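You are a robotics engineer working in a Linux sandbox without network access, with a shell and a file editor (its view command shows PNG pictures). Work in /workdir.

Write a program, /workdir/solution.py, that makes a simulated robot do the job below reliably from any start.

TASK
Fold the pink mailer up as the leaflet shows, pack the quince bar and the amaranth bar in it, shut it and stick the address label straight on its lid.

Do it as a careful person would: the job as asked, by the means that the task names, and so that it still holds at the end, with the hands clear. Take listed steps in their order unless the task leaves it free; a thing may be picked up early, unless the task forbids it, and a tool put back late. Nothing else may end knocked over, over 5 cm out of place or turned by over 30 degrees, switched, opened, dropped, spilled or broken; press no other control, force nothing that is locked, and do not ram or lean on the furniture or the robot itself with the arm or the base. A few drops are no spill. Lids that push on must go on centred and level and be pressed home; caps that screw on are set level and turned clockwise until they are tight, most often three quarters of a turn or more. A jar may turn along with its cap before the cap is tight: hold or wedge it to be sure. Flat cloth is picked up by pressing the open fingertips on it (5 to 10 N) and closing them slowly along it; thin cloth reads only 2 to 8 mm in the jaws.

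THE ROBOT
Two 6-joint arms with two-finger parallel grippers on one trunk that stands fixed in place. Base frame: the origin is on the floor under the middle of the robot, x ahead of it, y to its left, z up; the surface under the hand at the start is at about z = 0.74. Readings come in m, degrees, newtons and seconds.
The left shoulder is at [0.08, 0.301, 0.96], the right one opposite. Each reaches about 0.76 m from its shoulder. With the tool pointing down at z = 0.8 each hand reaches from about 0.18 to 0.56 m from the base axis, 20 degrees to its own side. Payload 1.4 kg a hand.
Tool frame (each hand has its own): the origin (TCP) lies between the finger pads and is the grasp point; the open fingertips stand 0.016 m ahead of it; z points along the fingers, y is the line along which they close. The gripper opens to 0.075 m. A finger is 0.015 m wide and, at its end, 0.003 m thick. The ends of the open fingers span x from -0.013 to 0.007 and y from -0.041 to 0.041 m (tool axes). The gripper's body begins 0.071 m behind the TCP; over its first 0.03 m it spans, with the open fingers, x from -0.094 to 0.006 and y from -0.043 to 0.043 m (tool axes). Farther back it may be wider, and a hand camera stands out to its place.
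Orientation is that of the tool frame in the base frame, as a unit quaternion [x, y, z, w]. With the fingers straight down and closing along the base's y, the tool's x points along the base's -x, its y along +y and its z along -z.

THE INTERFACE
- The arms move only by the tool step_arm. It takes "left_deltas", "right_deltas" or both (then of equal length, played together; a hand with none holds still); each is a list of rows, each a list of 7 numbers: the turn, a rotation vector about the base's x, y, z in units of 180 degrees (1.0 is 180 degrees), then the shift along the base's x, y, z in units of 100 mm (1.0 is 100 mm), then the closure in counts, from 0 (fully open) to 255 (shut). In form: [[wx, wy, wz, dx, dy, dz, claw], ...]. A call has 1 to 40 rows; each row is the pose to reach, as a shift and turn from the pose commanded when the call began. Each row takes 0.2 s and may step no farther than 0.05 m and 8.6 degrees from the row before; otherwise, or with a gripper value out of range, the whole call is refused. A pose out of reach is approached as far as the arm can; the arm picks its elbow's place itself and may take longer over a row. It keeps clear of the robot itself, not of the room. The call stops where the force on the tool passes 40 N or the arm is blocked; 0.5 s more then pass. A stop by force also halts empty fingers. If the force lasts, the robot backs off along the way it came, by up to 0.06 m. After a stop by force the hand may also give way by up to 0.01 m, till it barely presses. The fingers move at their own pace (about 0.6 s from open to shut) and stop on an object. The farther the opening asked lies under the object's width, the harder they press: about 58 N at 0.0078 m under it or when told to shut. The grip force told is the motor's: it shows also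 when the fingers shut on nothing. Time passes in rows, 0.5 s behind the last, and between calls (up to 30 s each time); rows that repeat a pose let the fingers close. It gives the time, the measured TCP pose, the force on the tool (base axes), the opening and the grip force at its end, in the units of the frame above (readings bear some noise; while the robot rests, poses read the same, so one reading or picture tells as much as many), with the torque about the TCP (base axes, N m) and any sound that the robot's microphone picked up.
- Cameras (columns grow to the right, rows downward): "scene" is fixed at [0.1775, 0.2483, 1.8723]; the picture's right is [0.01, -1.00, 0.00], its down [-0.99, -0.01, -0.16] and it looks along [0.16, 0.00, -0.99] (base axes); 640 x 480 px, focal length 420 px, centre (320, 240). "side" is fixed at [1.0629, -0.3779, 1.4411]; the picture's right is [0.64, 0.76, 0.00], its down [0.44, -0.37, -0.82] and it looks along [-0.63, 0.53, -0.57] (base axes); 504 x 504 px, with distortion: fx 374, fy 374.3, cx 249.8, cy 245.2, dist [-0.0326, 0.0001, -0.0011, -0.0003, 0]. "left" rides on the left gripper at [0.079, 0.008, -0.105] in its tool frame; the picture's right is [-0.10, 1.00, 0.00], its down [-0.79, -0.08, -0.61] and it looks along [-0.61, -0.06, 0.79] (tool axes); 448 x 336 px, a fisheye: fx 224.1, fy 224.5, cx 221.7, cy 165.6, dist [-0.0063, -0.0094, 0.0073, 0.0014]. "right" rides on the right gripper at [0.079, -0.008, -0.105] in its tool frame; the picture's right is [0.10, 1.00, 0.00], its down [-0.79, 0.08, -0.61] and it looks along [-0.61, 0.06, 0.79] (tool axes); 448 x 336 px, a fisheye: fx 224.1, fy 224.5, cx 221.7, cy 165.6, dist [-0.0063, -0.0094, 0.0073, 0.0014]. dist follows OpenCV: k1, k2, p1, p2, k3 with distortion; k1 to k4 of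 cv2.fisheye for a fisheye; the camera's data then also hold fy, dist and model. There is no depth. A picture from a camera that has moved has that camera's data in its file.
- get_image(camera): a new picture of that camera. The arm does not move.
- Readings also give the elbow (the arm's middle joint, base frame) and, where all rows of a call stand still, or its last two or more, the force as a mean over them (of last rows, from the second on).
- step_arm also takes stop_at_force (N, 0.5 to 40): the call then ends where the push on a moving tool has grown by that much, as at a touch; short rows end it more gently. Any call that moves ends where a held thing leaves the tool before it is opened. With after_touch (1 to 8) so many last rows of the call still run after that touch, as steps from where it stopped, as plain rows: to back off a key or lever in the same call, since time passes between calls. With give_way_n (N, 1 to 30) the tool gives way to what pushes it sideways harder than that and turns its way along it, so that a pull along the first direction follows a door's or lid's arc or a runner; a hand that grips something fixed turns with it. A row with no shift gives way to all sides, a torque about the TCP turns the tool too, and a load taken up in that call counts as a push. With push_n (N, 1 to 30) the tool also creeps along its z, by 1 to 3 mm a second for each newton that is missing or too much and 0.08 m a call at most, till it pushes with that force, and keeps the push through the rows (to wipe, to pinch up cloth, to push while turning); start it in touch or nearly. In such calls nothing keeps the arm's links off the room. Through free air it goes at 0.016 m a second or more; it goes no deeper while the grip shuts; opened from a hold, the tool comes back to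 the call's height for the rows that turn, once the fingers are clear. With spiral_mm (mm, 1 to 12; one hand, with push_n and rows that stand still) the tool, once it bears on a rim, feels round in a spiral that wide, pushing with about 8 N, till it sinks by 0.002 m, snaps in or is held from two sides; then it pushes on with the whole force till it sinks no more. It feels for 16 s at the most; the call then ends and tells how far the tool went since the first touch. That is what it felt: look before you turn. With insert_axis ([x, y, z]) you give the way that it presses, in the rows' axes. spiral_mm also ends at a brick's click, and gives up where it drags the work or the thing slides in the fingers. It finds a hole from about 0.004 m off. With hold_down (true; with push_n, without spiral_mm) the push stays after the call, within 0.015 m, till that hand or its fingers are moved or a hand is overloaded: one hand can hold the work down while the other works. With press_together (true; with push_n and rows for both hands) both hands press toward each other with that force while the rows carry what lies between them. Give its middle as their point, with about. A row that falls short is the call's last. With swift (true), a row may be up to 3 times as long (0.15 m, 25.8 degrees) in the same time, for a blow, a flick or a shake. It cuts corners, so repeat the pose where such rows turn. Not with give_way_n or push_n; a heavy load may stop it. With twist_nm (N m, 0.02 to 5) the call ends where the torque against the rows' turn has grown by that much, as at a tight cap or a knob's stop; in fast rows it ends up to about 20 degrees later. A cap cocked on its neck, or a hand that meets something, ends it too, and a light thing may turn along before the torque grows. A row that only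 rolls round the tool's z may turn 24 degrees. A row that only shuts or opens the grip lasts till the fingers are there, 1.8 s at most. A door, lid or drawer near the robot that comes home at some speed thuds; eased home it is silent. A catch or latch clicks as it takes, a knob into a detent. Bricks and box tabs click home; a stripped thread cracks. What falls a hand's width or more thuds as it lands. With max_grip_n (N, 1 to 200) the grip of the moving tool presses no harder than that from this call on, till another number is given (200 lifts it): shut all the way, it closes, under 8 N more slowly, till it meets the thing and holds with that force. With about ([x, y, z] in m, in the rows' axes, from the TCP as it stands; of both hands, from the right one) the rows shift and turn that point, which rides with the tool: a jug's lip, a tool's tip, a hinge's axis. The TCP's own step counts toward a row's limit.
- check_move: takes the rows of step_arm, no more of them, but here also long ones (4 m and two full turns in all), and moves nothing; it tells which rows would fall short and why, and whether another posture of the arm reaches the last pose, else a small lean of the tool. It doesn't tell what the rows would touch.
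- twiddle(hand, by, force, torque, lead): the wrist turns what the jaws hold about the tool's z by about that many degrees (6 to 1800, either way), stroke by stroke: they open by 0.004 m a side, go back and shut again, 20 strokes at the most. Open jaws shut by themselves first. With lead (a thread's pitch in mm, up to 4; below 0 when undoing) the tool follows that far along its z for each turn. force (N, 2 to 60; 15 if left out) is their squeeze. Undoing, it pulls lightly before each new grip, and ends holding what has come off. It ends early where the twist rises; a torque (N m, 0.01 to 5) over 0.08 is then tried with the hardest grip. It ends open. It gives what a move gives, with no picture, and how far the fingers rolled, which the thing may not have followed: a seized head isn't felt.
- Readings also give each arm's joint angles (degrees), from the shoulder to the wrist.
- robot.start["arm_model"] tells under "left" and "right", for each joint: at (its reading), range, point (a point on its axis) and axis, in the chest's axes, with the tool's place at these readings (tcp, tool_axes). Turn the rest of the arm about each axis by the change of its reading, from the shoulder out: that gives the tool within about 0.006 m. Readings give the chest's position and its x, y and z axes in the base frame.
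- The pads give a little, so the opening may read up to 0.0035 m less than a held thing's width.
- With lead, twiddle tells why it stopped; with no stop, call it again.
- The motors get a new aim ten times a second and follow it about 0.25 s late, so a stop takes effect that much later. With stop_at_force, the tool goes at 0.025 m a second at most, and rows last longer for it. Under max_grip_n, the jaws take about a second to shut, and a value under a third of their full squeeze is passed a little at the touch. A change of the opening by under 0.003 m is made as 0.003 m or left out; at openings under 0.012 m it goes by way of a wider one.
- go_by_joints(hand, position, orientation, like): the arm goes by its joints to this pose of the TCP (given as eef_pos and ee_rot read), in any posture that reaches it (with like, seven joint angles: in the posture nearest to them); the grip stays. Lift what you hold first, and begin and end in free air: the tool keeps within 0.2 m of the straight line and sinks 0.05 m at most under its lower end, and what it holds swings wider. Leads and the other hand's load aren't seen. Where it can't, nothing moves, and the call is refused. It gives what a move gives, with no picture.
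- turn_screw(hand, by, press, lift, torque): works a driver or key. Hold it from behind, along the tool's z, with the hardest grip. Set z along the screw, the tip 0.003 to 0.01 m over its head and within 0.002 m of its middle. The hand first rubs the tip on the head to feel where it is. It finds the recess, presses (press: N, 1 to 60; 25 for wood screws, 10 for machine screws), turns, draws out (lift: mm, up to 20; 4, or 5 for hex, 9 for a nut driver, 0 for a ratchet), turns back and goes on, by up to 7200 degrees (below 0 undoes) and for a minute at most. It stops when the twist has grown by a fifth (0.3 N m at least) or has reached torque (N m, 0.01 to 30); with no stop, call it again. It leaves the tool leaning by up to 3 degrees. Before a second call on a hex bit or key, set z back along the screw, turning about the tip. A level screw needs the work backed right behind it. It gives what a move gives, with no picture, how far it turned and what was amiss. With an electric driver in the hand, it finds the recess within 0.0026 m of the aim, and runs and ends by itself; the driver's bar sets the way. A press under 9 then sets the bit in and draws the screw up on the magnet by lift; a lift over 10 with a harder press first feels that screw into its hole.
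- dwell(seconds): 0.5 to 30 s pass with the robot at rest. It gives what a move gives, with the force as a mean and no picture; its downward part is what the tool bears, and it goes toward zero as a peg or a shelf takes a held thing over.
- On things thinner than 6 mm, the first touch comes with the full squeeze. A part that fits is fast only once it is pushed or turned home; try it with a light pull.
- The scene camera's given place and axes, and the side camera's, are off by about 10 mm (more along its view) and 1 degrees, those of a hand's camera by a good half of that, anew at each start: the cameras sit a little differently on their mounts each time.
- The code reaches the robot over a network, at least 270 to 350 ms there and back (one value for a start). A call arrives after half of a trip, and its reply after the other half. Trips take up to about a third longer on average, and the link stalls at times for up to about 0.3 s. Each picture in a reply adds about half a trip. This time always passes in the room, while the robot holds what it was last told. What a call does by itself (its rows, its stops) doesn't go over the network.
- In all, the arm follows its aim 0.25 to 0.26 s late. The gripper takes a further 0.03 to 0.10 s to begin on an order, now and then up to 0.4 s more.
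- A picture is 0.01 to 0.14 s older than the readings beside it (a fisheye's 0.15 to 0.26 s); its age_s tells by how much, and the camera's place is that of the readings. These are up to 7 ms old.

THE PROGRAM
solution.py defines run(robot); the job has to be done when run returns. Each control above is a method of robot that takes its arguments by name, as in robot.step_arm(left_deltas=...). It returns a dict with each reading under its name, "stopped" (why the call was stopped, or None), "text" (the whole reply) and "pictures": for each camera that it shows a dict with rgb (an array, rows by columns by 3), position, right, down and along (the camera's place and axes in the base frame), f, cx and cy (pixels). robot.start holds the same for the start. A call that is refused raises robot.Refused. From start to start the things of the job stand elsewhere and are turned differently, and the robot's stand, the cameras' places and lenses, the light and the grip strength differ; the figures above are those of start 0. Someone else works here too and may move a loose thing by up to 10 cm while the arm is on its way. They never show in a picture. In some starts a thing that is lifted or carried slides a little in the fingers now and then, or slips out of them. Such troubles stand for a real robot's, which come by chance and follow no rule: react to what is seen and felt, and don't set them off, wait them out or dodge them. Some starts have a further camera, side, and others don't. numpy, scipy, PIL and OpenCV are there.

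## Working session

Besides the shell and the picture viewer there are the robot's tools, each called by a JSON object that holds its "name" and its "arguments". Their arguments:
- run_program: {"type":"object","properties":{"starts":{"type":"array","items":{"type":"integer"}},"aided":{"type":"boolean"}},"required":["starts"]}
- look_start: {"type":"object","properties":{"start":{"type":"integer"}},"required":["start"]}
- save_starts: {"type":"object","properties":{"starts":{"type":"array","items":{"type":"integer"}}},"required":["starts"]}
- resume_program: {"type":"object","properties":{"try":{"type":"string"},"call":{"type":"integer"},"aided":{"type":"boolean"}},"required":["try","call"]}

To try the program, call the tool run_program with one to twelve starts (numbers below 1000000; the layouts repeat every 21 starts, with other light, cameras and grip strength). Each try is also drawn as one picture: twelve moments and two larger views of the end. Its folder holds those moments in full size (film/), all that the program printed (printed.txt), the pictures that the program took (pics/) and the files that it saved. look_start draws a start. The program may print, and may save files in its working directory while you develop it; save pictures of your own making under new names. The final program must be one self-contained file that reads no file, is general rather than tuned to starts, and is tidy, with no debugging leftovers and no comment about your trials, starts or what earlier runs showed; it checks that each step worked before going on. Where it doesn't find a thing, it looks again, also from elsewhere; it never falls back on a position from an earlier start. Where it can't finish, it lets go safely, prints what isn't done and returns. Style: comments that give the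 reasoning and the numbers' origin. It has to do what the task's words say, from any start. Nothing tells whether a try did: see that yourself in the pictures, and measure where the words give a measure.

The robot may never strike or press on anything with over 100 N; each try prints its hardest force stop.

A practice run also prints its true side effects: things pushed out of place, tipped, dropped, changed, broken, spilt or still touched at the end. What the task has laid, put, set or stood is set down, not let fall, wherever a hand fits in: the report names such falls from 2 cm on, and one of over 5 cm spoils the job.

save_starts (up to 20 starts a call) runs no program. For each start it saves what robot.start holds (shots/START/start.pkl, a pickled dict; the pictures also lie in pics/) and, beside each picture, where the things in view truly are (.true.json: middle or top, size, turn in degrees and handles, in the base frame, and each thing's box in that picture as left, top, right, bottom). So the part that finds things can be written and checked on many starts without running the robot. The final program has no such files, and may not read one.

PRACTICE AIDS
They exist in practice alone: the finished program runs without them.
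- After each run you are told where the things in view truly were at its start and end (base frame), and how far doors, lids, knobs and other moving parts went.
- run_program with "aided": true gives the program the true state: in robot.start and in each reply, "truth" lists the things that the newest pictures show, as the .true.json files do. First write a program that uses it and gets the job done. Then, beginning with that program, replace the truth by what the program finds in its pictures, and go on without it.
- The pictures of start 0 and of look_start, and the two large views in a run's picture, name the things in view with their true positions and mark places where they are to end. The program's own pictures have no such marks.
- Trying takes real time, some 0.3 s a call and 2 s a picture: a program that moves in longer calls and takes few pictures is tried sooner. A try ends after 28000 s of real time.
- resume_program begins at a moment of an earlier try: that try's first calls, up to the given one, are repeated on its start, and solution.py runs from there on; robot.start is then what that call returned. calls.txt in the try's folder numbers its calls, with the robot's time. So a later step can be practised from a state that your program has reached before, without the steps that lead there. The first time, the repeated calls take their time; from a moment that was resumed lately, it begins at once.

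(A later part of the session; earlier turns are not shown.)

```bash
cd /workdir; cat lib.py; cat steps.py
```

```text
import numpy as np, cv2, pickle
from kin import *
np.set_printoptions(suppress=True,precision=4,linewidth=200)
def print(*a):
    with open('log.txt','a') as f: f.write(' '.join(map(str,a))+'\n')
HANDS=('left','right')
def tool(az,tilt=0,roll=0):
    """fingers lean by tilt toward azimuth az (deg); camera on the back/low side at roll 0"""
    e=np.array([np.cos(np.radians(az)),np.sin(np.radians(az)),0]);t=np.radians(tilt)
    z=-Z*np.cos(t)+e*np.sin(t); x=-e*np.cos(t)-Z*np.sin(t)
    return frame(z,x)@rot(Z,roll)
def rv(R): return np.degrees(Rot.from_matrix(R).as_rotvec())
class Bot:
    def __init__(s,robot):
        s.r=robot; s.last=robot.start; s.n=0
        if 'left_eef_pos' not in s.last: s.last=robot.dwell(seconds=0.5)
        s.cmd={h:s.pose(h) for h in HANDS}
        s.claw={h:(0 if s.last[h+'_width']>0.07 else 255 if s.last[h+'_gripper_force']>5 else int(255*(1-s.last[h+'_width']/0.075))) for h in HANDS}
    def pose(s,h):
        return np.array(s.last[h+'_eef_pos']),Rot.from_quat(s.last[h+'_ee_rot']).as_matrix()
    def force(s,h): return np.array(s.last.get(h+'_mean force',s.last[h+'_wrist_force']))
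    def rows(s,paths,**kw):
        """paths: hand -> list of (p,R,claw) absolute command poses"""
        n=max(len(v) for v in paths.values())
        for k in range(0,n,40):
            a={};end={}
            for h,v in paths.items():
                v=(v+[v[-1]]*n)[:n][k:k+40]; p0,R0=s.cmd[h]
                a[h+'_deltas']=[[*map(float,rv(R@R0.T)/180),*map(float,(p-p0)*10),int(round(c))] for p,R,c in v]
                end[h]=v[-1]
            s.last=s.r.step_arm(**a,**kw)
            for h in paths:
                s.cmd[h]=end[h][:2]; s.claw[h]=end[h][2]
            pickle.dump([(h,s.cmd[h],s.pose(h),s.last[h+'_wrist_force'],s.last[h+'_torque']) for h in paths],open('data.pkl','ab'))
            s.heard=getattr(s,'heard','')+str(s.last.get('heard',''))
            odd=[k+': '+str(v) for k,v in s.last.items() if not k.startswith(('left_','right_','chest')) and 'joints allow' not in k and not k.startswith('stop') and k not in ('stopped','text','time','truth','pictures','heard')]
            if odd: print('  note:',str(odd).replace('approached as far as the arm can','')[:170])
            if s.last['stopped'] or 'out of reach' in s.last['text']:
                if s.last['stopped']: print('  stopped:',s.last['stopped'][:500])
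                for h in (HANDS if s.last['stopped'] else paths): s.cmd[h]=s.pose(h)
                return False
        return True
    def line(s,h,pts,v=0.1,w=35):
        """pts: list of (p,R,claw) with None=keep"""
        p0,R0=s.cmd[h];c0=s.claw[h];out=[]
        for q in pts:
            q=list(q)+[None]*3
            p=p0 if q[0] is None else np.array(q[0],float);R=R0 if q[1] is None else q[1];c=c0 if q[2] is None else q[2]
            d=rv(R@R0.T)
            n=max(1,int(np.ceil(max(np.linalg.norm(p-p0)/(v*.2),np.linalg.norm(d)/(w*.2),abs(c-c0)/64))))
            for k in range(1,n+1):
                t=k/n; out.append((p0+(p-p0)*t,Rot.from_rotvec(np.radians(d*t)).as_matrix()@R0,c0+(c-c0)*t))
            p0,R0,c0=p,R,c
        return out
    def go(s,h,*pts,v=0.1,w=35,**kw):
        return s.rows({h:s.line(h,pts,v,w)},**kw)
    def go2(s,l,r,v=0.1,w=35,**kw):
        return s.rows({'left':s.line('left',l,v,w),'right':s.line('right',r,v,w)},**kw)
    def show(s,tag='',hands=HANDS):
        for h in hands:
            p,R=s.pose(h)
            print(tag,h[0],'p',p,'err',((p-s.cmd[h][0])*1000).round(1),rv(R@s.cmd[h][1].T).round(1),'F',s.force(h).round(1),'w',s.last[h+'_width'])
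    def pic(s,cam,name=None):
        r=s.r.get_image(camera=cam); p=r['pictures'][cam]; s.truth=r.get('truth')
        if name:
            cv2.imwrite(f'{name}.png',p['rgb'][...,::-1]); pickle.dump((p,{k:v for k,v in s.last.items() if k!='pictures'},s.truth),open(f'{name}.pkl','wb'))
        return p
    def angles(s,tag=''):
        T=s.last.get('truth') or []
        print(tag,{t['name'][12:]:t['now'] for t in T if abs(t.get('now',0))>0.5},[(t['centre'],t['yaw'],t['tilt']) for t in T if t['name']=='pink mailer'])

def az(a): return np.array([np.cos(np.radians(a)),np.sin(np.radians(a)),0])
def lean(a,tilt,cam):
    """fingers lean toward azimuth a by tilt; before leaning the camera stands toward azimuth cam"""
    return rot(np.cross(az(a),Z),tilt)@frame(-Z,az(cam))
def tcp(tip,R,y=0.0):
    return np.array(tip)-R@np.array([0,y,0.016])
class Box:
    def __init__(s,T):
        m=[t for t in T if t['name']=='pink mailer'][0]; i=[t for t in T if t['name']=='pink mailer inside'][0]
        s.c=np.array([*m['centre'][:2],0.74]); s.yaw=m['yaw']
        if (np.array(i['top'])-m['centre'])@az(s.yaw+90)<0: s.yaw+=180
    def __call__(s,x,y,z=0): return s.c+az(s.yaw)*x+az(s.yaw+90)*y+Z*z

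from calib import *
TIP=np.array([0.001,0,0.016])
class TBot(Bot):
    """works on fingertip points in true coordinates"""
    def __init__(s,robot,cal=None):
        s.F={h:np.zeros(3) for h in HANDS}
        super().__init__(robot); s.C=Calib()
        if cal: s.C.arm,s.C.scene,s.st=pickle.load(open(cal,'rb'))
        s.goal={h:s.tip(h) for h in HANDS}
    def tip(s,h):
        p,R=s.C.true(h,s.pose(h)); return p+R@TIP,R
    def B(s,x,y,z=0): return box_pose(s.st)[0]+box_pose(s.st)[1]@np.array([x,y,z])/1000
    def inB(s,p): return (p-box_pose(s.st)[0])@box_pose(s.st)[1]*1000
    def RB(s,a,tilt,cam): return lean(a+s.st['yaw'],tilt,cam+s.st['yaw'])
    def mv(s,left=None,right=None,v=0.1,w=35,**kw):
        paths={};ends={}
        for h,pts in (('left',left),('right',right)):
            if not pts: continue
            keep=s.cmd[h]; s.cmd[h]=s.goal[h]; L=s.line(h,pts,v,w); s.cmd[h]=keep
            ends[h]=L[-1][:2]
            paths[h]=[(*s.C.read(h,(p-R@TIP,R)),c) for p,R,c in L]
            m=min(margin(h,p,R) for p,R,c in paths[h])
            if m<4: print('  low margin',h,round(m))
        ok=s.rows(paths,**kw)
        for h in paths: s.goal[h]=ends[h] if ok else s.tip(h)
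        return ok
    def say(s,tag='',hands=HANDS):
        T=s.last.get('truth') or []; m=[t for t in T if t['name']=='pink mailer']
        out=[]
        for h in hands:
            q=s.inB(s.tip(h)[0]); e=q-s.inB(s.goal[h][0]); F=s.force(h)@box_pose(s.st)[1]; f=lambda v:','.join(str(int(round(x))) for x in v)
            if q[2]<200 and np.hypot(*q[:2])<330: out.append(f"{h[0]} {f(q)}"+(f" e{f(e)}" if abs(e).max()>4.5 else '')+(f" F{f(F)}" if np.linalg.norm(F)>9 and not np.any(s.F[h]) else ''))
        s.seen=getattr(s,'seen',{}); ang=[]
        for t in T:
            k=t['name'][12:].replace('left ','L').replace('right ','R').replace(' wall','').replace('front ear','fear').replace('back ear','bear').replace('lid wing','wing')
            if 'now' in t and abs(t['now']-s.seen.get(k,0))>2.5: s.seen[k]=t['now']; ang.append(f"{k}={t['now']:.0f}")
        snd=[f'{k}:{v}' for k,v in s.last.items() if 'sound' in k or 'hear' in k]; off=''
        if m:
            d=s.inB(np.array(m[0]['centre'])); dy=(m[0]['yaw']-s.st['yaw']+90)%180-90
            if max(abs(d[:2]).max()-1.5,abs(dy),m[0]['tilt'])>2.5: off=f"box off {d[0]:.0f},{d[1]:.0f} yaw {dy:.0f} tilt {m[0]['tilt']}"
        print(f"#{s.ncall}",tag,*out,*ang,*snd,off); pickle.dump((s.st,s.cmd,s.claw,s.goal,s.ncall,s.F),open(f'{s.ncall}.state','wb'))
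        if m and getattr(s,'guard',True) and m[0]['tilt']<20 and (abs(d[:2]).max()>18 or abs(dy)>12) and tag!='carried': raise SystemExit
class Counted:
    def __init__(s,r): s._r=r; s.start=r.start; s.Refused=r.Refused; s.n=0
    def __getattr__(s,k):
        def f(**kw): s.n+=1; return getattr(s._r,k)(**kw)
        return f
TBot.ncall=property(lambda s:getattr(s.r,'n',0))
def sc(a): return np.cos(np.radians(a)),np.sin(np.radians(a))

def fit_state(views,st,free,reaches=(12,8,5,3,3),sd=None):
    """views: [(pic,pose)]; fits the named entries of st to the silhouettes"""
    unit_=np.array([1e-3 if k in 'xy' else 1. for k in free]); x0=np.array([st.get(k,0) for k in free])/unit_; x=x0.copy()
    sd=np.array([30. if k in 'xy' else 20. for k in free])
    S=lambda x:{**st,**dict(zip(free,x*unit_))}
    for reach in reaches:
        obs=[]
        for pic,pose in views:
            nm,loc,n,u=silhouette(pic,pose,S(x)); d=find_edges(pic,u,n,reach); ok=~np.isnan(d)
            obs.append((pic,pose,nm[ok],loc[ok],n[ok],u[ok]+n[ok]*d[ok,None]))
        f=lambda x:np.concatenate([((project(pic,world_points(S(x),nm,loc),pose)-tg)*n).sum(1) for pic,pose,nm,loc,n,tg in obs]+[(x-x0)/sd*reach/6])
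        x,r,H=gauss_newton(f,x,reach/6,2)
    return S(x),len(r)-len(x),np.median(abs(r))
def truth_pose(b):
    T=b.truth or []; m=[t for t in T if t['name']=='pink mailer']
    return (m[0]['centre'][:2],m[0]['yaw'],m[0]['tilt']) if m else None
def relook(b,free=('x','y','yaw'),name=None,reaches=(12,8,5,3,3)):
    pic=b.pic('scene',name); st,n,res=fit_state([(pic,b.C.camera('scene',pic))],b.st,free,reaches); b.st=st
    ang={t['name'][12:].replace('left ','L').replace('right ','R').replace(' wall',''):round(t['now']) for t in b.truth or [] if abs(t.get('now',0))>1}
    print(f'#{b.ncall} look',*[f"{k}={st[k]*(1000 if k in 'xy' else 1):.0f}" for k in free],n,round(res,2),'T',truth_pose(b))
def save(b,name): pickle.dump((b.st,b.cmd,b.claw,b.goal,b.ncall,b.F),open(name+'.state','wb')); print('saved',name,'at call',b.ncall)
def load(b,path): b.st,b.cmd,b.claw,b.goal,b.r.n,b.F=(*pickle.load(open(path,'rb')),b.F)[:6]

STIFF=np.array([220,260,170,14,16,11.])
def loaded(h,p,R,F,at):
    """the pose to command so that the point `at` pushes with F while the tool stays at (p,R)"""
    if not np.any(F): return p,R
    q=ik(h,p,R); A,P,_,_=chain(h,q)
    return chain(h,q+np.degrees(np.cross(A,at-P)@F/STIFF))[2:]
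def _mv(s,left=None,right=None,v=0.1,w=40,**kw):
    if not hasattr(s,'F'): s.F={h:np.zeros(3) for h in HANDS}
    paths={};ends={}
    for h,pts in (('left',left),('right',right)):
        if not pts: continue
        now=(*s.goal[h],s.claw[h],s.F[h]); L=[]
        for q in pts:
            q=[a if b is None else b for a,b in zip(now,list(q)+[None]*3)]; q[0]=np.array(q[0],float); q[3]=np.array(q[3],float)
            d=rv(q[1]@now[1].T)
            n=max(1,int(np.ceil(max(np.linalg.norm(q[0]-now[0])/(v*.2),np.linalg.norm(d)/(w*.2),abs(q[2]-now[2])/64,np.linalg.norm(q[3]-now[3])/3)-1e-6)))
            for t in np.arange(1,n+1)/n:
                p,c,F=[now[i]+(q[i]-now[i])*t for i in (0,2,3)]; R=Rot.from_rotvec(np.radians(d*t)).as_matrix()@now[1]
                L.append((*loaded(h,*s.C.read(h,(p-R@TIP,R)),F,p),c))
            now=q
        ends[h]=now; last=s.cmd[h]; paths[h]=[]
        for p,R,c in L:
            d=rv(R@last[1].T); n=int(max(np.linalg.norm(p-last[0])/.049,np.linalg.norm(d)/8.5))+1
            paths[h]+=[(last[0]+(p-last[0])*t,Rot.from_rotvec(np.radians(d*t)).as_matrix()@last[1],c) for t in np.arange(1,n+1)/n]; last=(p,R)
        M=[margin(h,p,R) for p,R,c in paths[h]]; k=int(np.argmin(M))
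        if M[k]<5: q=ik(h,*paths[h][k][:2]); print('  low margin',h,round(M[k]),f'row {k}/{len(M)}',None if q is None else q.round(0))
    ok=s.rows(paths,**kw)
    for h in paths: s.goal[h]=tuple(ends[h][:2]) if ok else s.tip(h); s.F[h]=ends[h][3]*ok
    return ok
TBot.mv=_mv
TBot.V=lambda s,x,y,z:box_pose(s.st)[1]@np.array([x,y,z],float)
O=np.zeros(3)
from lib import *
from shape import *
PARK={"left":(np.array([0.24,0.52,0.95]),tool(50,5)),"right":(np.array([0.24,-0.52,0.95]),tool(-50,5))}
def heading(h,p): return np.degrees(np.arctan2(p[1]-0.3*SIDE[h],p[0]-0.06))
def natural(h,p,least=0,need=12):
    """most upright tool pose that reaches p"""
    for t in range(least,50,3):
        R=tool(heading(h,p),t); q=ik(h,p-R@TIP,R)
        if q is not None and min((q-LIM[:,0]).min(),(LIM[:,1]-q).min())>need and q[2]<150: return R,t
    return None,99
def low(R,opening=0):
    """how far the fingertip point must stand over a surface for the lowest corner to touch it"""
    return -min((R@(np.array([x,y,0.016])-TIP))[2] for x in (-.005,.007) for y in (-.003-opening/2,.003+opening/2))
def park(b,*hands,up=0.06):
    hands=hands or HANDS
    if up: b.mv(**{h:[(b.goal[h][0]+Z*up,)] for h in hands},v=0.15)
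    b.mv(**{h:swing(b,h,*PARK[h]) for h in hands},v=0.24,w=42)
def swing(b,h,p,R,claw=None):
    p0,R0=b.goal[h]; q0,q1=ik(h,p0-R0@TIP,R0),ik(h,p-R@TIP,R); out=[]
    n=int(max(np.linalg.norm(p-p0)/.035,np.linalg.norm(rv(R@R0.T))/6.5))+1
    for t in np.linspace(0,1,n+1)[1:]:
        _,_,c,M=chain(h,q0+(q1-q0)*t); c=c+M@TIP; c[2]=max(c[2],p0[2]+(p[2]-p0[2])*t); out.append((c,M,claw))
    return out
NOOKS=[(( 131.8, 53),( 1, 1)),(( 131.8,-53),( 1,-1)),((-131.8,-53),(-1,-1)),((-131.8, 53),(-1, 1)),((73,213),(1,.75)),((-73,213),(-1,.75))]
PAIRS=[(0,2),(1,3)]
def nook(pose,i,gap):
    p=(np.array(NOOKS[i][0])+gap*np.array(NOOKS[i][1]))/1000
    return np.array([pose[0],pose[1],TABLE])+rot(Z,pose[2])@[*p,0]
def blank_path(st,goal):
    hub=lambda yaw:(rot(Z,yaw)@[0,.045,0])[:2]
    c0=np.array([st['x'],st['y']])+hub(st['yaw']); c1=np.array(goal[:2])+hub(goal[2]); turn=(goal[2]-st['yaw']+180)%360-180
    P=[(c,st['yaw']) for c in np.linspace(c0,c1,int(np.linalg.norm(c1-c0)/.01)+2)]+[(c1,st['yaw']+a) for a in np.linspace(0,turn,int(abs(turn)/4)+2)]
    return [(*(c-hub(a)),a) for c,a in P]
def cage_stroke(b,goal,edge=0.26):
    path=blank_path(b.st,goal); best=None
    for pair in PAIRS:
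        for i,j in (pair,pair[::-1]):
            n=0; cost=0; off=[False,False]
            for k,pose in enumerate(path):
                l,r=nook(pose,i,7),nook(pose,j,7); d=l-r
                if abs(np.degrees(np.arctan2(d[0],d[1])))>72: break
                t=max(natural('left',l)[1],natural('right',r)[1])
                if t>25 or min(l[0],r[0])<0.24: break
                now=[p[0]<edge+0.015 for p in (l,r)]
                if any(o and not w for o,w in zip(off,now)): break
                off=now; n=k+1; cost=max(cost,t)
            if n and (best is None or n-cost/100>best[0]): best=(n-cost/100,n,i,j)
    _,n,i,j=best; path=path[:n]; idx={'left':i,'right':j}; print('stroke',best,np.round(path[-1],3))
    def wp(h,pose,gap,z):
        p=nook(pose,idx[h],gap); R=tool(heading(h,p),tilt[h]); return (p+Z*(z/1000+low(R)),R,255)
    tilt={h:max(natural(h,nook(q,idx[h],18))[1] for q in path) for h in HANDS}
    b.mv(**{h:[wp(h,path[0],18,100),wp(h,path[0],18,8)] for h in HANDS},v=0.15)
    b.mv(**{h:[wp(h,path[0],18,-3)] for h in HANDS},v=0.01); b.say('down')
    b.mv(**{h:[wp(h,q,2,-3) for q in path] for h in HANDS},v=0.06); b.say('moved')
    b.mv(**{h:[wp(h,path[-1],20,-1),wp(h,path[-1],20,15)] for h in HANDS},v=0.04)
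    park(b); b.st.update(zip(('x','y','yaw'),path[-1])); relook(b,reaches=(20,20,12,8,5,3,3))
def hold(b,h,p,R,depth=6):
    b.mv(**{h:swing(b,h,p+Z*0.1,R,255)+[(p+Z*(0.008+low(R)),)]},v=0.2,w=42)
    b.mv(**{h:[(p+Z*(low(R)-depth/1000),)]},v=0.012)
def resync(b,poses):
    for h,(p,R) in poses.items():
        b.goal[h]=(np.array(p),R); b.cmd[h]=b.C.read(h,(p-R@TIP,R))
def arc(hinge,n,r,A,off=(0,0)):
< truncated lines 253-311 >
...(4.5/np.hypot(d,z)))
def span(a,b,step=8): return np.linspace(a,b,int(abs(b-a)/step)+2)
def overfold(b,h,H,n,r,top,dwell=7):
    for aim,N in ((150,8),(152,12),(152,16)):
        b.mv(**{h:sweep(b,H,n,r,[aim],N)},v=0.04)
        if felt(b,h,H,n)>151: break
    b.last=b.r.dwell(seconds=dwell); b.say(f'over {felt(b,h,H,n):.0f}')
def on(st,name,x,y,off=4.5):
    """world point just off a panel's outer face at blank coordinates x,y (mm), and the way that folds it"""
    R,t=panel_poses(st)[name]; return R@np.array([x,y,-off])/1000+t,R[:,2]
def mir(s,a,t,c): return (a,t,c) if s>0 else (180-a,t,180-c)
def carry(b,h,goal,x=-35,cam=180):
    """pinch the front wall from above and set the box down at goal"""
    p=b.B(x,-51.5,42); R=b.RB(0,10,cam); up=-R[:,2]
    b.mv(**{h:swing(b,h,p+up*0.07+Z*0.02,R,claw_of(44))},v=0.2); b.mv(**{h:[(p+up*0.04,),(p,),(None,None,255),(None,)]},v=0.08); b.say('pinch',[h]); print(b.last[h+'_width'])
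    rel=compose(inverse(box_pose(b.st)),(p,R)); now=np.array([b.st[k] for k in ('x','y','yaw')]); d=np.array(goal)-now; d[2]=(d[2]+180)%360-180
    P=[compose(box_pose(dict(zip(('x','y','yaw'),now+d*t))),rel) for t in np.linspace(0,1,9)]
    b.mv(**{h:[(p+Z*0.006,R) for p,R in P]+[P[-1]]},v=0.08,w=30); b.say('carried',[h])
    b.st.update(zip(('x','y','yaw'),now+d)); p,R=P[-1]
    b.mv(**{h:[(None,None,claw_of(44)),(None,),(p-R[:,2]*0.08,)]},v=0.08)
def upright(b,s,lam,back=30): return rot(b.V(0,s,0),lam)@b.RB(90,back,270)
def brace(b,s,**other):
    g=HANDS[s<0]
    b.mv(**{g:swing(b,g,b.B(-55*s,-50,130),upright(b,-s,8,20),255)+[(b.B(-38*s,-14,14),)]},**other,v=0.2)
    b.mv(**{g:[(b.B(-36*s,-12,3),),(None,None,None,-Z*17)]},v=0.03); b.say('held')
def unbrace(b,s): b.mv(**{HANDS[s<0]:[(None,None,None,O),(b.B(-55*s,-50,130),)]},v=0.15)
def ears(b,s):
    h=HANDS[s>0]; B=lambda x,y,z:b.B(s*x,y,z); att=lambda *a:b.RB(*mir(s,*a)); S='R' if s>0 else 'L'
    brace(b,s,**{h:swing(b,h,B(170,-92,100),att(180,48,270),255)})
    for name,sg in (('fear'+S,-1),('bear'+S,1)):
        def wp(a,off=4.5,N=3):
            wall='front' if sg<0 else 'back'; p,n=on({**b.st,name:a,wall:b.st[wall]+(63-b.st[wall])*np.clip(a/40-2.5,0,1)},name,s*121,sg*72,off); az_=180-30*np.clip(a/110,0,1)
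            return (p,att(az_,48,az_+90),None,n*N)
        p,R,_,_=wp(0,30)
        b.mv(**{h:([(B(190,-20,60),),(B(180,92,60),R)] if sg>0 else [])+[(p-R[:,2]*0.04,R),(p,)]},v=0.15)
        b.mv(**{h:[wp(a) for a in span(0,147+7*sg,12)]},v=0.08); b.say(name)
        b.last=b.r.dwell(seconds=5)
        p,R,_,_=wp(60,10)
        b.mv(**{h:[wp(a,N=0) for a in span(147+7*sg,80,15)]+[(p,),(p-R[:,2]*0.05,)]},v=0.1); b.say('off',[h]); b.st.update({name:88,'front' if sg<0 else 'back':68})
def walls(b):
    B=b.B
    hold(b,'left',B(25,75,3),b.RB(-75,25,180),17); b.say('hold')
    strut(b,'right',(30,51.5),(0,-1),167,b.RB(90,6,180),60,10,[(1,*range(4,53,4))],v=.12,down=9,wait=2)
    b.mv(right=[(B(30,-160,70),),(B(30,-160,18),b.RB(86,45,180),255),(B(30,-88,18),)],v=0.1); b.say('prop')
    unhold(b,'left',0.08)
    b.mv(left=[(B(45,12,85),b.RB(-70,25,180))]); b.mv(left=[(B(45,12,3),),(None,None,None,-Z*16)],v=0.04); b.say('base')
    F=((30,-51.5),(0,-1)); K=((0,51.5),(0,1))
    b.mv(right=sweep(b,*F,50,span(25,48)),v=0.08); b.say('front')
    b.mv(right=sweep(b,*F,50,span(48,20),0)+[(B(30,-140,20),),(B(30,-140,70),),(B(-40,-85,70),b.RB(80,47,170)),(B(-40,-36,14),)],v=0.12)
    b.mv(right=[(B(-40,-32,5),),(None,None,None,-Z*17)],v=0.03); b.say('held')
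    b.mv(left=[(None,None,None,O),(B(30,50,110),),(B(10,150,160),),(B(0,320,140),b.RB(-55,62,205)),(B(0,300,45),b.RB(-68,66,195))],v=0.2)
    b.st.update(front=22,back=18); relook(b,('x','y','yaw','front','back'),'V')
    b.mv(left=[(B(0,250,45),)]+[p for a,r in ((20,205),(28,195),(40,160),(52,135),(58,95),(64,52)) for p in sweep(b,*K,r,[a],200/r)],v=0.1); b.say('spiral')
    b.mv(left=sweep(b,*K,52,span(68,85))+sweep(b,*K,52,[92],R=b.RB(-76,55,192))+sweep(b,*K,52,[100],R=b.RB(-85,42,190))+sweep(b,*K,52,span(108,135)),v=0.08); b.say('back')
    overfold(b,'left',*K,52,138)
    b.mv(left=sweep(b,*K,52,span(135,100),0)+sweep(b,*K,52,[80],0,R=b.RB(-76,55,192))+[(B(10,130,45),),(B(10,160,80),)],v=0.1); b.say('off')
    b.st.update(back=78); unhold(b,'right',0.06); RH=b.RB(-40,6,180)
    b.mv(right=[(B(40,-150,70),b.RB(88,48,170)),(B(40,-150,14),)],left=[(B(-40,170,180),b.RB(-50,40,170)),(B(-60,110,255),b.RB(-35,30,160)),(B(-40,10,255),),(B(-25,0,130),RH),(B(-25,22,14),)],v=0.15)
    b.mv(left=[(B(-25,24,3),),(None,None,None,-Z*16)],v=0.03); b.say('held')
    F=((35,-51.5),(0,-1))
    b.mv(right=[(B(35,-100,14),)]+sweep(b,*F,48,span(25,133)),v=0.08); b.say('front')
    overfold(b,'right',*F,48,135)
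    b.mv(right=sweep(b,*F,48,span(133,70),0)+[(B(35,-110,50),),(B(35,-130,90),)],v=0.1)
    unhold(b,'left',0.1); b.st.update(front=80); b.mv(left=[(B(-40,0,170),b.RB(-35,15,170)),(B(-50,0,255),b.RB(-35,30,160)),(B(-80,140,255),)],v=0.15); park(b,up=0)
def square(b,s,front=True):
    h=HANDS[s>0]; B=lambda x,y,z:b.B(s*x,y,z); att=lambda *a:b.RB(*mir(s,*a))
    K=((s*78,51.5),(0,1)); F=((s*80,-57),(0,-1))
    b.mv(**{h:[(B(185,40,75),att(180,48,270)),(B(165,84,40),att(180,60,270)),(B(130,84,26),),(B(78,84,25),)]},v=0.15)
    b.mv(**{h:sweep(b,*K,28,[65,80,94],4)},v=0.05); b.say('back')
    b.mv(**{h:[(B(78,72,25),None,None,O),(B(130,76,26),),(B(165,84,40),),(B(185,40,85),att(180,48,268))]},v=0.15)
    if not front: return
    b.mv(**{h:[(B(185,-20,75),),(B(150,-85,60),att(176,48,268)),(B(80,-85,38),)]},v=0.15)
    b.mv(**{h:sweep(b,*F,40,[70,80,94],3)},v=0.05); b.say('front')
    b.mv(**{h:sweep(b,*F,40,[70],0)+[(B(80,-85,38),),(B(170,-85,75),)]},v=0.15); b.say('off'); b.st.update(front=86,back=86)
def side(b,s):
    h=HANDS[s>0]; B=lambda x,y,z:b.B(s*x,y,z); y=-14
    def lead(x,z,lam,w,F=(0,0)): return (B(x+w/2*sc(lam)[0],y,z-w/2*sc(lam)[1]),upright(b,s,lam),claw_of(w),b.V(-s*F[0],0,-F[1]))
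    def wp(beta,r,lam,w,N=4):
        c,n=sc(beta); return lead(86-r*c+3*n,69+r*n+3*c,lam,w,(N*n,N*c))
    for attempt in range(4):
        if attempt: b.mv(**{h:[(B(190,-30,115),)]},v=0.12); square(b,s,False); b.mv(**{h:[(B(215,0,115),)]},v=0.12)
        if attempt%2==0: crease(b,s); rise(b,s)
        b.mv(**{h:[lead(228,120,36,0),lead(220,54,36,0),lead(185,48,48,0)]},v=0.12); b.say('under')
        for part in ([lead(x,z,lam,w,(1,0)) for x,z,lam,w in ((165,52,48,0),(150,64,48,15),(132,76,48,35),(110,82,50,50),(85,84,50,50))],[lead(62,84,50,52,(3,1)),wp(20,42,45,68)],
                     [wp(*q) for q in [(0,42,32,58),(-15,42,24,52),(-30,42,15,46)]],[wp(*q) for q in [(-45,42,8,38),(-58,44,0,32)]]):
            if not b.mv(**{h:part},v=0.06): raise SystemExit
            b.say('roll')
        if seat(b,s): return
    raise SystemExit
def seat(b,s):
    h=HANDS[s>0]; B=lambda x,y,z:b.B(s*x,y,z); y=-8; b.heard=''
    b.mv(**{h:[(B(77,y,30),upright(b,s,0),claw_of(34),O),(B(77,y,16),)]},v=0.05); tri(b,'low',s)
    for grip in (12,18):
        b.mv(**{h:[(B(84,y,17),None,255),(None,),(None,)]},v=0.03,max_grip_n=200); tri(b,'hard',s)
        if not 0.006<b.last[h+'_width']<0.012: break
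        b.mv(**{h:[(None,None,claw_of(22)),(None,),(B(83,y,28),)]},v=0.03)
        b.mv(**{h:[(B(84,y,28),None,255),(None,),(None,),(None,)]},max_grip_n=grip); tri(b,'soft',s)
        b.mv(**{h:[(B(84,y,20),None,None,-Z*12),(None,)]},v=0.008); b.say('drag'); tri(b,grip,s)
        b.mv(**{h:[(B(84,y,22),None,claw_of(22),O)]},v=0.05,max_grip_n=200); tri(b,'open '+b.heard,s)
        if 'click' in b.heard: break
    b.mv(**{h:[(None,None,claw_of(28),O),(B(85,y-32,90),)]},v=0.1,max_grip_n=200)
    return 'click' in b.heard
def shut(st,S): st.update({'outer'+S:90,'top'+S:90,'inner'+S:90,'fear'+S:90,'bear'+S:90,'front':89,'back':89})
def clear(b,**kw):
    b.mv(**{h:[(b.B(s*abs(b.inB(b.goal[h][0])[0]),-45,130),None,None,O),(b.B(s*210,-55,150),)] for h,s in zip(HANDS,(-1,1))},v=0.15); park(b,up=0)
def slide(b,h,goal):
    """carry the box by the wall that hand h has pinched"""
    p,R=b.goal[h]; rel=compose(inverse(box_pose(b.st)),(p,R)); now=np.array([b.st[k] for k in ('x','y','yaw')]); d=np.array(goal)-now; d[2]=(d[2]+180)%360-180
    P=[compose(box_pose(dict(zip(('x','y','yaw'),now+d*t))),rel) for t in np.linspace(0,1,9)]
    b.mv(**{h:[(p+Z*0.004,R,None,O) for p,R in P]+[P[-1]]},v=0.08,w=30); b.st.update(zip(('x','y','yaw'),now+d)); b.say('carried',[h])
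def pack(b,c,yaw,floor,thick):
    h='left'; a=min((yaw,yaw+180),key=lambda a:abs((a-heading(h,c)+180)%360-180)); R=lean(a,12,a+180); p=np.array([c[0],c[1],TABLE+0.006])
    b.mv(left=swing(b,h,p+Z*0.1,R,0)+[(p+Z*0.03,)],v=0.2); b.mv(left=[(p,)],v=0.05)
    b.mv(left=[(None,None,255)]+[(None,)]*3,max_grip_n=18); print('grip',b.last['left_width'],b.last['left_gripper_force'])
    RB=b.RB(0,12,180); q=b.B(0,-3,floor+6); way=[(b.B(-150,110,195),RB),(b.B(-140,-25,195),),(b.B(-40,-15,110),),(b.B(0,-6,90),),(q+Z*0.02,)]
    b.mv(left=[(p+Z*0.1,)]+way,v=0.15); b.say('over')
    b.mv(left=[(q,)],v=0.02); b.say('down'); print(b.force(h))
    b.mv(left=[(None,None,claw_of(54)),(None,)]+way[::-1],v=0.15,max_grip_n=200); b.say('out')
    print([(t['name'],b.inB(np.array(t['centre'])).round(),t['yaw'],t['tilt']) for t in b.last.get('truth') or [] if 'bar' in t['name']])
def tri(b,tag,s=1):
    print('  ',tag,[angle(b,HANDS[s>0]+' '+k) for k in ('outer wall','wall top','inner wall')],angle(b,'front wall'),angle(b,'back wall'),b.last[HANDS[s>0]+'_width'],b.last[HANDS[s>0]+'_gripper_force'])
def clamp(b,s,**other):
    """pinch side wall s from above"""
    h=HANDS[s>0]; R=b.RB(90,30,270); p=b.B(s*85,-26,52)
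    b.mv(**{h:swing(b,h,b.B(s*100,-50,130),R,claw_of(40))+[(p-R[:,2]*0.04,)]},**other,v=0.2)
    b.mv(**{h:[(p,),(None,None,255),(None,None,None,-Z*5)]},v=0.08); b.say('clamp'); print(b.last[h+'_width'])
def unclamp(b,s):
    h=HANDS[s>0]; p,R=b.goal[h]
    b.mv(**{h:[(None,None,None,O),(None,None,claw_of(40)),(None,),(p-R[:,2]*0.04,),(b.B(s*100,-50,130),)]},v=0.12)
def wing(b,s):
    h=HANDS[s>0]; B=lambda x,y,z:b.B(s*x,y,z); R=b.RB(*mir(s,180,60,0))
    def wp(a,rear=56,z=120):
        r=np.interp(a,(110,150),(42,50)); c,n=sc(a); x,y=77+r*c+2*n,53-r*n+3*c+1.5; w=max(rear-y,0)
        return (B(x,y+w/2,z),R,claw_of(w))
    b.mv(**{h:swing(b,h,B(185,20,135),R,255)+[(B(175,72,125),),(B(119,72,120),)]},v=0.15)
    for part in (span(0,60,10),span(70,110,10),span(118,154,8)):
        b.mv(**{h:[wp(a) for a in part]},v=0.04); b.say('wing',[h])
    b.last=b.r.dwell(seconds=7); print(b.last[h+'_width'])
    b.mv(**{h:[wp(a) for a in span(154,70,12)]+[(B(185,20,135),)]},v=0.08); b.say('off',[h]); b.st['wing'+'LR'[s>0]]=88
def lidpt(lam,r,tau=None,off=4.5):
    """(y,z) just off the outside of the lid (or, with tau, of the tuck), and the inward normal"""
    d=lambda a:np.array([-sc(a)[1],sc(a)[0]]); o=np.array([52.,69.5]); a=lam
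    if tau is not None: o=o+99.5*d(lam); a=lam+tau
    return o+r*d(a)-off*d(a+90),d(a+90)
def lid(b):
    B=b.B; RP=b.RB(0,50,270); X0=28
    def P(lam,r,N=1):
        p,n=lidpt(lam,r,off=6); return (B(X0,*p),RP,255,b.V(0,*n)*N)
    def T(lam,tau,N,r=52,off=4.5):
        p,n=lidpt(lam,r,tau,off); R=rot(b.V(1,0,0),np.interp(lam+tau,(60,150),(10,35)))@b.RB(0,30,180)
        return (B(X0,*p),R,255,b.V(0,*n)*N)
    RH=rot(b.V(0,1,0),32)@b.RB(90,25,270)
    b.mv(left=swing(b,'left',B(-150,90,170),RP,255)+[(B(X0,85,160),)],right=[(B(115,-20,100),RH,255),(B(100,0,80),),(B(83.5,0,80),)],v=0.15)
    b.mv(right=[(B(83,0,73),),(None,None,None,-Z*17)],v=0.02); b.say('rim'); print(b.force('right'))
    for part in (span(0,40,8),span(48,76,8)):
        b.mv(left=[P(a,80-a/4,2) for a in part],v=0.06); b.say('lid')
    b.mv(left=[P(a,70,0) for a in span(76,25,12)]+[(B(0,20,190),),T(42,0,0,off=40),T(42,0,0,off=12)],v=0.12); b.say('free')
    b.mv(left=[T(*q) for q in [(42,0,0),(60,3,1),(75,8,1),(86,16,1.5),(87,35,2),(85,52,3)]],v=0.04); b.say('tuck',['left'])
    def E(y,z,lean,N): return (B(X0,y,z),rot(b.V(1,0,0),lean)@b.RB(0,30,180),255,b.V(0,N,0))
    for part in ([(-92,34,25,2),(-92,19,22,2)],[(-90,41,20,3),(-80,64,20,3)],[(-64,78,22,4),(-44,81,25,5)],[(-26,79,30,6)]):
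        b.mv(left=[E(*q) for q in part],v=0.04); b.say('edge',['left'])
    b.last=b.r.dwell(seconds=6)
    def V(p,q,N=0):
        d=q-p; w=np.linalg.norm(d); return (B(X0,*(p+q)/2),rot(b.V(1,0,0),np.degrees(np.arctan2(d[1],d[0])))@b.RB(0,30,180),claw_of(w),b.V(0,N,0))
    def VV(lam,tau,N,up=0,r=40): return V(lidpt(lam,r,tau,1.5+up)[0],lidpt(lam,99.5-r,None,1.5+up)[0],N)
    b.mv(left=[E(-60,82,30,0),E(-95,85,30,0),E(-90,135,25,0),E(-45,175,10,0),VV(42,80,0,16,26),VV(42,80,0,4,38)],v=0.06); b.say('rest',['left'])
    for part in ([(44,96,2)],[(47,116,3)],[(62,114,2)]):
        b.mv(left=[VV(*q) for q in part],v=0.03); b.say('vee',['left'])
    pass
    b.mv(left=[V(np.array([-62,77.]),lidpt(64,60,None,1.5)[0]),V(np.array([-72,62.]),lidpt(80,60,None,1.5)[0])],v=0.03); b.say('down')
    b.mv(left=[(b.goal['left'][0]+Z*0.07,)],v=0.05); b.say('off')
    b.mv(left=[(B(0,-28,135),b.RB(0,15,180),255)],right=[(None,None,None,O),(B(130,0,115),)],v=0.1)
    for z in (95,80,72):
        b.mv(left=[(B(0,-30,z),)],v=0.03); b.say('press'); print(b.force('left'))
    b.mv(left=[(None,None,None,-Z*14),(None,)]); b.say('press')
    b.mv(left=[(B(0,-30,130),None,None,O)]); b.say('off'); b.st.update(lid=90,tuck=90)

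def padpt(b,s,x,z,F=None,y=-30):
    R=rot(b.V(0,s,0),6)@b.RB(90,15,270); o=pad(R,60); z0=low(R,.06)*1000+o[2]*1000
    return (b.B(s*x,y,z+z0)-o,R,claw_of(60),None if F is None else b.V(-s*F[0],0,-F[1]))
def crease(b,s):
    h=HANDS[s>0]; g=HANDS[s<0]; F0=b.F[g].copy(); P=lambda *a:padpt(b,s,*a)
    b.mv(**{h:swing(b,h,*P(240,90)[:3])+[P(240,6)]},v=0.2)
    b.mv(**{h:[P(240,0),P(240,0,(0,5))]},v=0.012)
    b.mv(**{h:[P(228,0,(3,5)),P(228,0,(6,5)),P(228,0,(6,2)),(None,)],g:[(None,None,None,F0+b.V(3*s,0,0))]},v=0.03); b.say('edge')
    b.mv(**{h:[P(160+68*sc(a)[0],68*sc(a)[1],N*np.array(sc(a))) for a,N in ((3,6),(10,6),(17,5),(25,4),(35,4),(45,3),(55,3),(64,3))]},v=0.05); b.say('rise'); tri(b,'',s)
    b.last=b.r.dwell(seconds=4)
    b.mv(**{h:[P(238,55,(0,0))],g:[(None,None,None,F0)]},v=0.1); tri(b,'rest',s)
def rise(b,s):
    h=HANDS[s>0]; P=lambda *a:padpt(b,s,*a)
    b.mv(**{h:[P(240,5)]},v=0.15)
    b.mv(**{h:[P(x,z,(2,0)) for x,z in [(222,5),(212,13),(200,29),(188,48),(160,72),(130,90),(95,100)]]},v=0.06); b.say('rise'); tri(b,'',s)
    b.last=b.r.dwell(seconds=3)
    b.mv(**{h:[P(x,z,(0,0)) for x,z in ((140,90),(215,80),(225,125))]},v=0.12)
def steady(b,s):
    g=HANDS[s<0]; R=b.RB(*mir(s,0,46,180))
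    b.mv(**{g:swing(b,g,b.B(-60*s,-62,125),R,claw_of(44))+[(b.B(-38*s,-54,85),)]},v=0.2)
    b.mv(**{g:[(b.B(-38*s,-52,50),),(None,None,255),(None,),(None,None,None,-Z*12)]},v=0.08); b.say('steady'); print(b.last[g+'_width'])
def unsteady(b,s):
    b.mv(**{HANDS[s<0]:[(None,None,None,O),(None,None,claw_of(36)),(None,),(b.B(-38*s,-54,85),),(b.B(-90*s,-62,125),),(b.B(-190*s,-45,135),upright(b,-s,15,10))]},v=0.15)
```

View /workdir/runs/071_start2/r0.png

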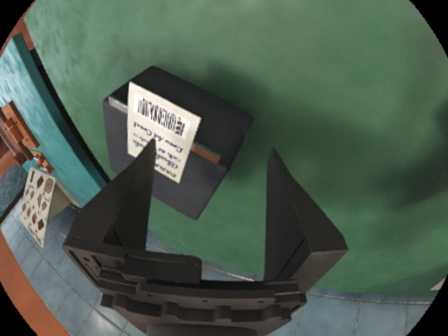

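View /workdir/runs/071_start2/r1.png

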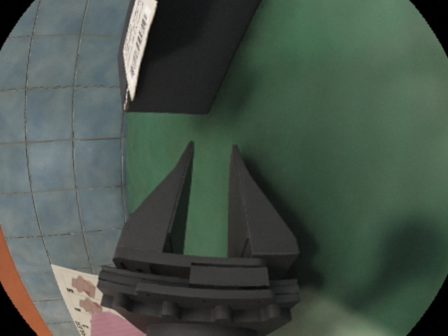

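View /workdir/runs/071_start2/s.png

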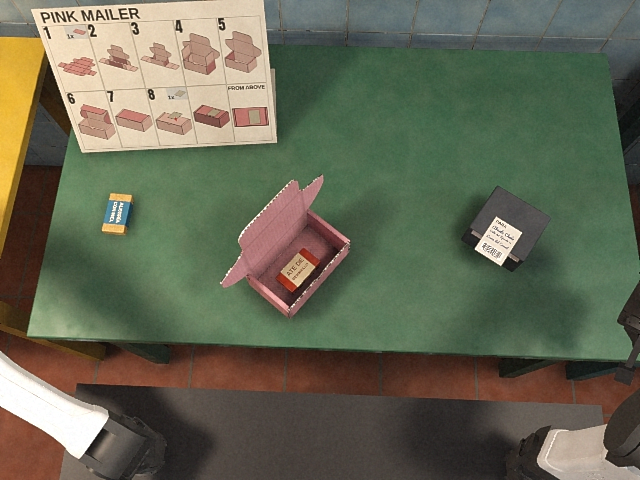

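```bash
cd /workdir; sed -n '/^def arc/,/^def span/p' steps.py
```

```text
def arc(hinge,n,r,A,off=(0,0)):
    """box points (mm) on an arc about a hinge point; n: horizontal direction of the flat panel"""
    return [np.array([*hinge,0.])+np.array([*n,0])*(r*sc(a)[0]+off[0])+Z*(r*sc(a)[1]+off[1]) for a in A]
def W(b,pts): return [(b.B(*p),) for p in pts]
def claw_of(mm): return int(round(255*(1-mm/75)))
def pad(R,opening):
    """from the middle of the fingertips to the lower finger's end, on its pad side"""
    return -np.sign(R[2,1])*R[:,1]*opening/2000
def edge_lift(b,h,hinge,n,L,R,opening=0,top=45,pre=14,probe=False):
    z0=low(R,opening/1000)*1000+pad(R,opening)[2]*1000; o=pad(R,opening); half=0 if opening else 3
    W=lambda pts:[(b.B(*p)-o,) for p in pts]; p=lambda d,z:b.B(*(np.array([*hinge,0.])+np.array([*n,0])*d+Z*z))-o
    b.mv(**{h:swing(b,h,p(L+15,60),R,claw_of(opening))+[(p(L+15,z0+7),)]},v=0.2,w=42)
    b.mv(**{h:[(p(L+15,z0-3),)]},v=0.01)
    b.mv(**{h:[(p(L+half-pre,z0-3),)]},v=0.03); b.say('edge',[h])
    b.mv(**{h:W(arc(hinge,n,L-pre,(1,3,6,10,15),(half,z0)))},v=0.02); b.say('arc',[h])
    if probe: b.mv(**{h:W(arc(hinge,n,L+15,[10],(half,z0)))},v=0.05); return
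    b.mv(**{h:W(arc(hinge,n,L-pre,range(20,top+1,5),(half,z0)))},v=0.04); b.say('arc',[h])
    b.mv(**{h:W(arc(hinge,n,L+12,[top,top-15],(half,z0)))},v=0.05); b.say('off',[h])
def angle(b,name):
    m=[t['now'] for t in b.last.get('truth') or [] if t['name']=='pink mailer '+name]
    return m[0] if m else None
def hold(b,h,p,R,N=20):
    b.mv(**{h:swing(b,h,p+Z*0.1,R,255)+[(p+Z*(0.008+low(R)),)]},v=0.2,w=42)
    b.mv(**{h:[(p+Z*(low(R)-.001),),(None,None,None,-Z*N)]},v=0.012)
def probe(b,h,hinge,n,L,R,opening,N,name,A=(4,8,12),down=5,pic=None):
    z0=low(R,opening/1000)*1000+pad(R,opening)[2]*1000; o=pad(R,opening); half=0 if opening else 3
    p=lambda d,z:b.B(*(np.array([*hinge,0.])+np.array([*n,0])*d+Z*z))-o; u=-b.V(*n,0)
    b.mv(**{h:[(p(L+12,18),R,claw_of(opening),O),(p(L+12,z0+4),)]},v=0.08)
    b.mv(**{h:[(p(L+12,z0),),(None,None,None,-Z*down)]},v=0.012)
    b.mv(**{h:[(p(L+half,z0),None,None,-Z*down+u*3),(None,None,None,-Z*down+u*N)]},v=0.03); out=[]
    rd=lambda:f"{(b.inB(b.tip(h)[0]+o)[:2]-hinge)@n-L:.1f},{b.inB(b.tip(h)[0]+o)[2]-z0:.1f} F{(b.force(h)@box_pose(b.st)[1])[:2]@n:.0f},{b.force(h)[2]:.0f}"
    out.append(rd())
    for a in A:
        c,s=sc(a); b.mv(**{h:[(p(L*c+half,z0+L*s),None,None,N*(u*c-Z*s))]},v=0.02); out.append(rd()+f" a={angle(b,name)}")
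    b.mv(**{h:[(None,None,None,O),(p(L+12,max(18,L*s)),)]},v=0.08)
    return ' | '.join(out)
def strut(b,h,hinge,n,L,R,opening,N,A,down=7,v=0.03,back=0.6,wait=0,then=()):
    g=[k for k in HANDS if k!=h][0]; F0=b.F[g].copy()
    z0=low(R,opening/1000)*1000+pad(R,opening)[2]*1000; o=pad(R,opening); half=0 if opening else 3
    p=lambda d,z:b.B(*(np.array([*hinge,0.])+np.array([*n,0])*d+Z*z))-o; u=-b.V(*n,0)
    b.mv(**{h:swing(b,h,p(L+14,50),R,claw_of(opening))+[(p(L+14,z0+6),)]},v=0.2)
    b.mv(**{h:[(p(L+14,z0),),(None,None,None,-Z*down)]},v=0.012)
    b.mv(**{h:[(p(L+half,z0),None,None,-Z*down+u*3),(None,None,None,-Z*down+u*N),(None,None,None,-Z*2+u*N),(None,)],g:[(None,None,None,F0-u*N*back)]},v=0.03); b.say('edge')
    for part in A:
        b.mv(**{h:[(p(L*sc(a)[0]+half,z0+L*sc(a)[1]),None,None,N*(u*sc(a)[0]-Z*sc(a)[1])) for a in part]},v=v); b.say('arc')
    if then:
        b.mv(**{h:[(p(d,z),None,None,u*2) for d,z in then],g:[(None,None,None,F0)]},v=0.08); b.say('then'); b.last=b.r.dwell(seconds=wait)
        b.mv(**{h:[(p(d,z),None,None,O) for d,z in then[::-1]]+[(p(L,85),),(p(L,125),)]},v=0.12); b.say('off'); return
    if wait: b.last=b.r.dwell(seconds=wait); b.say('wait',[h])
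    b.mv(**{h:[(None,None,None,O),(b.goal[h][0]-u*0.035,)],g:[(None,None,None,F0)]},v=0.08); b.say('off')
def unhold(b,h,up=0.05): b.mv(**{h:[(None,None,None,O),(b.goal[h][0]+Z*up,)]},v=0.08)

def face(H,n,r,a,off=4.5):
    """box point (mm) just off the underside of a panel at angle a; H: hinge point, n: flat direction"""
    c,s=sc(a); return np.array([*H,1.5])+np.array([*n,0])*(r*c+off*s)+Z*(r*s-off*c)
def normal(b,n,a): c,s=sc(a); return b.V(*(-np.array(n)*s),c)
def sweep(b,H,n,r,A,N=4,R=None): return [(b.B(*face(H,n,r,a)),R,None,normal(b,n,a)*N) for a in A]
def felt(b,h,H,n):
    q=b.inB(b.tip(h)[0]); d=(q[:2]-H)@n; z=q[2]-1.5
    return np.degrees(np.arctan2(z,d)+np.arcsin(4.5/np.hypot(d,z)))
def span(a,b,step=8): return np.linspace(a,b,int(abs(b-a)/step)+2)
```

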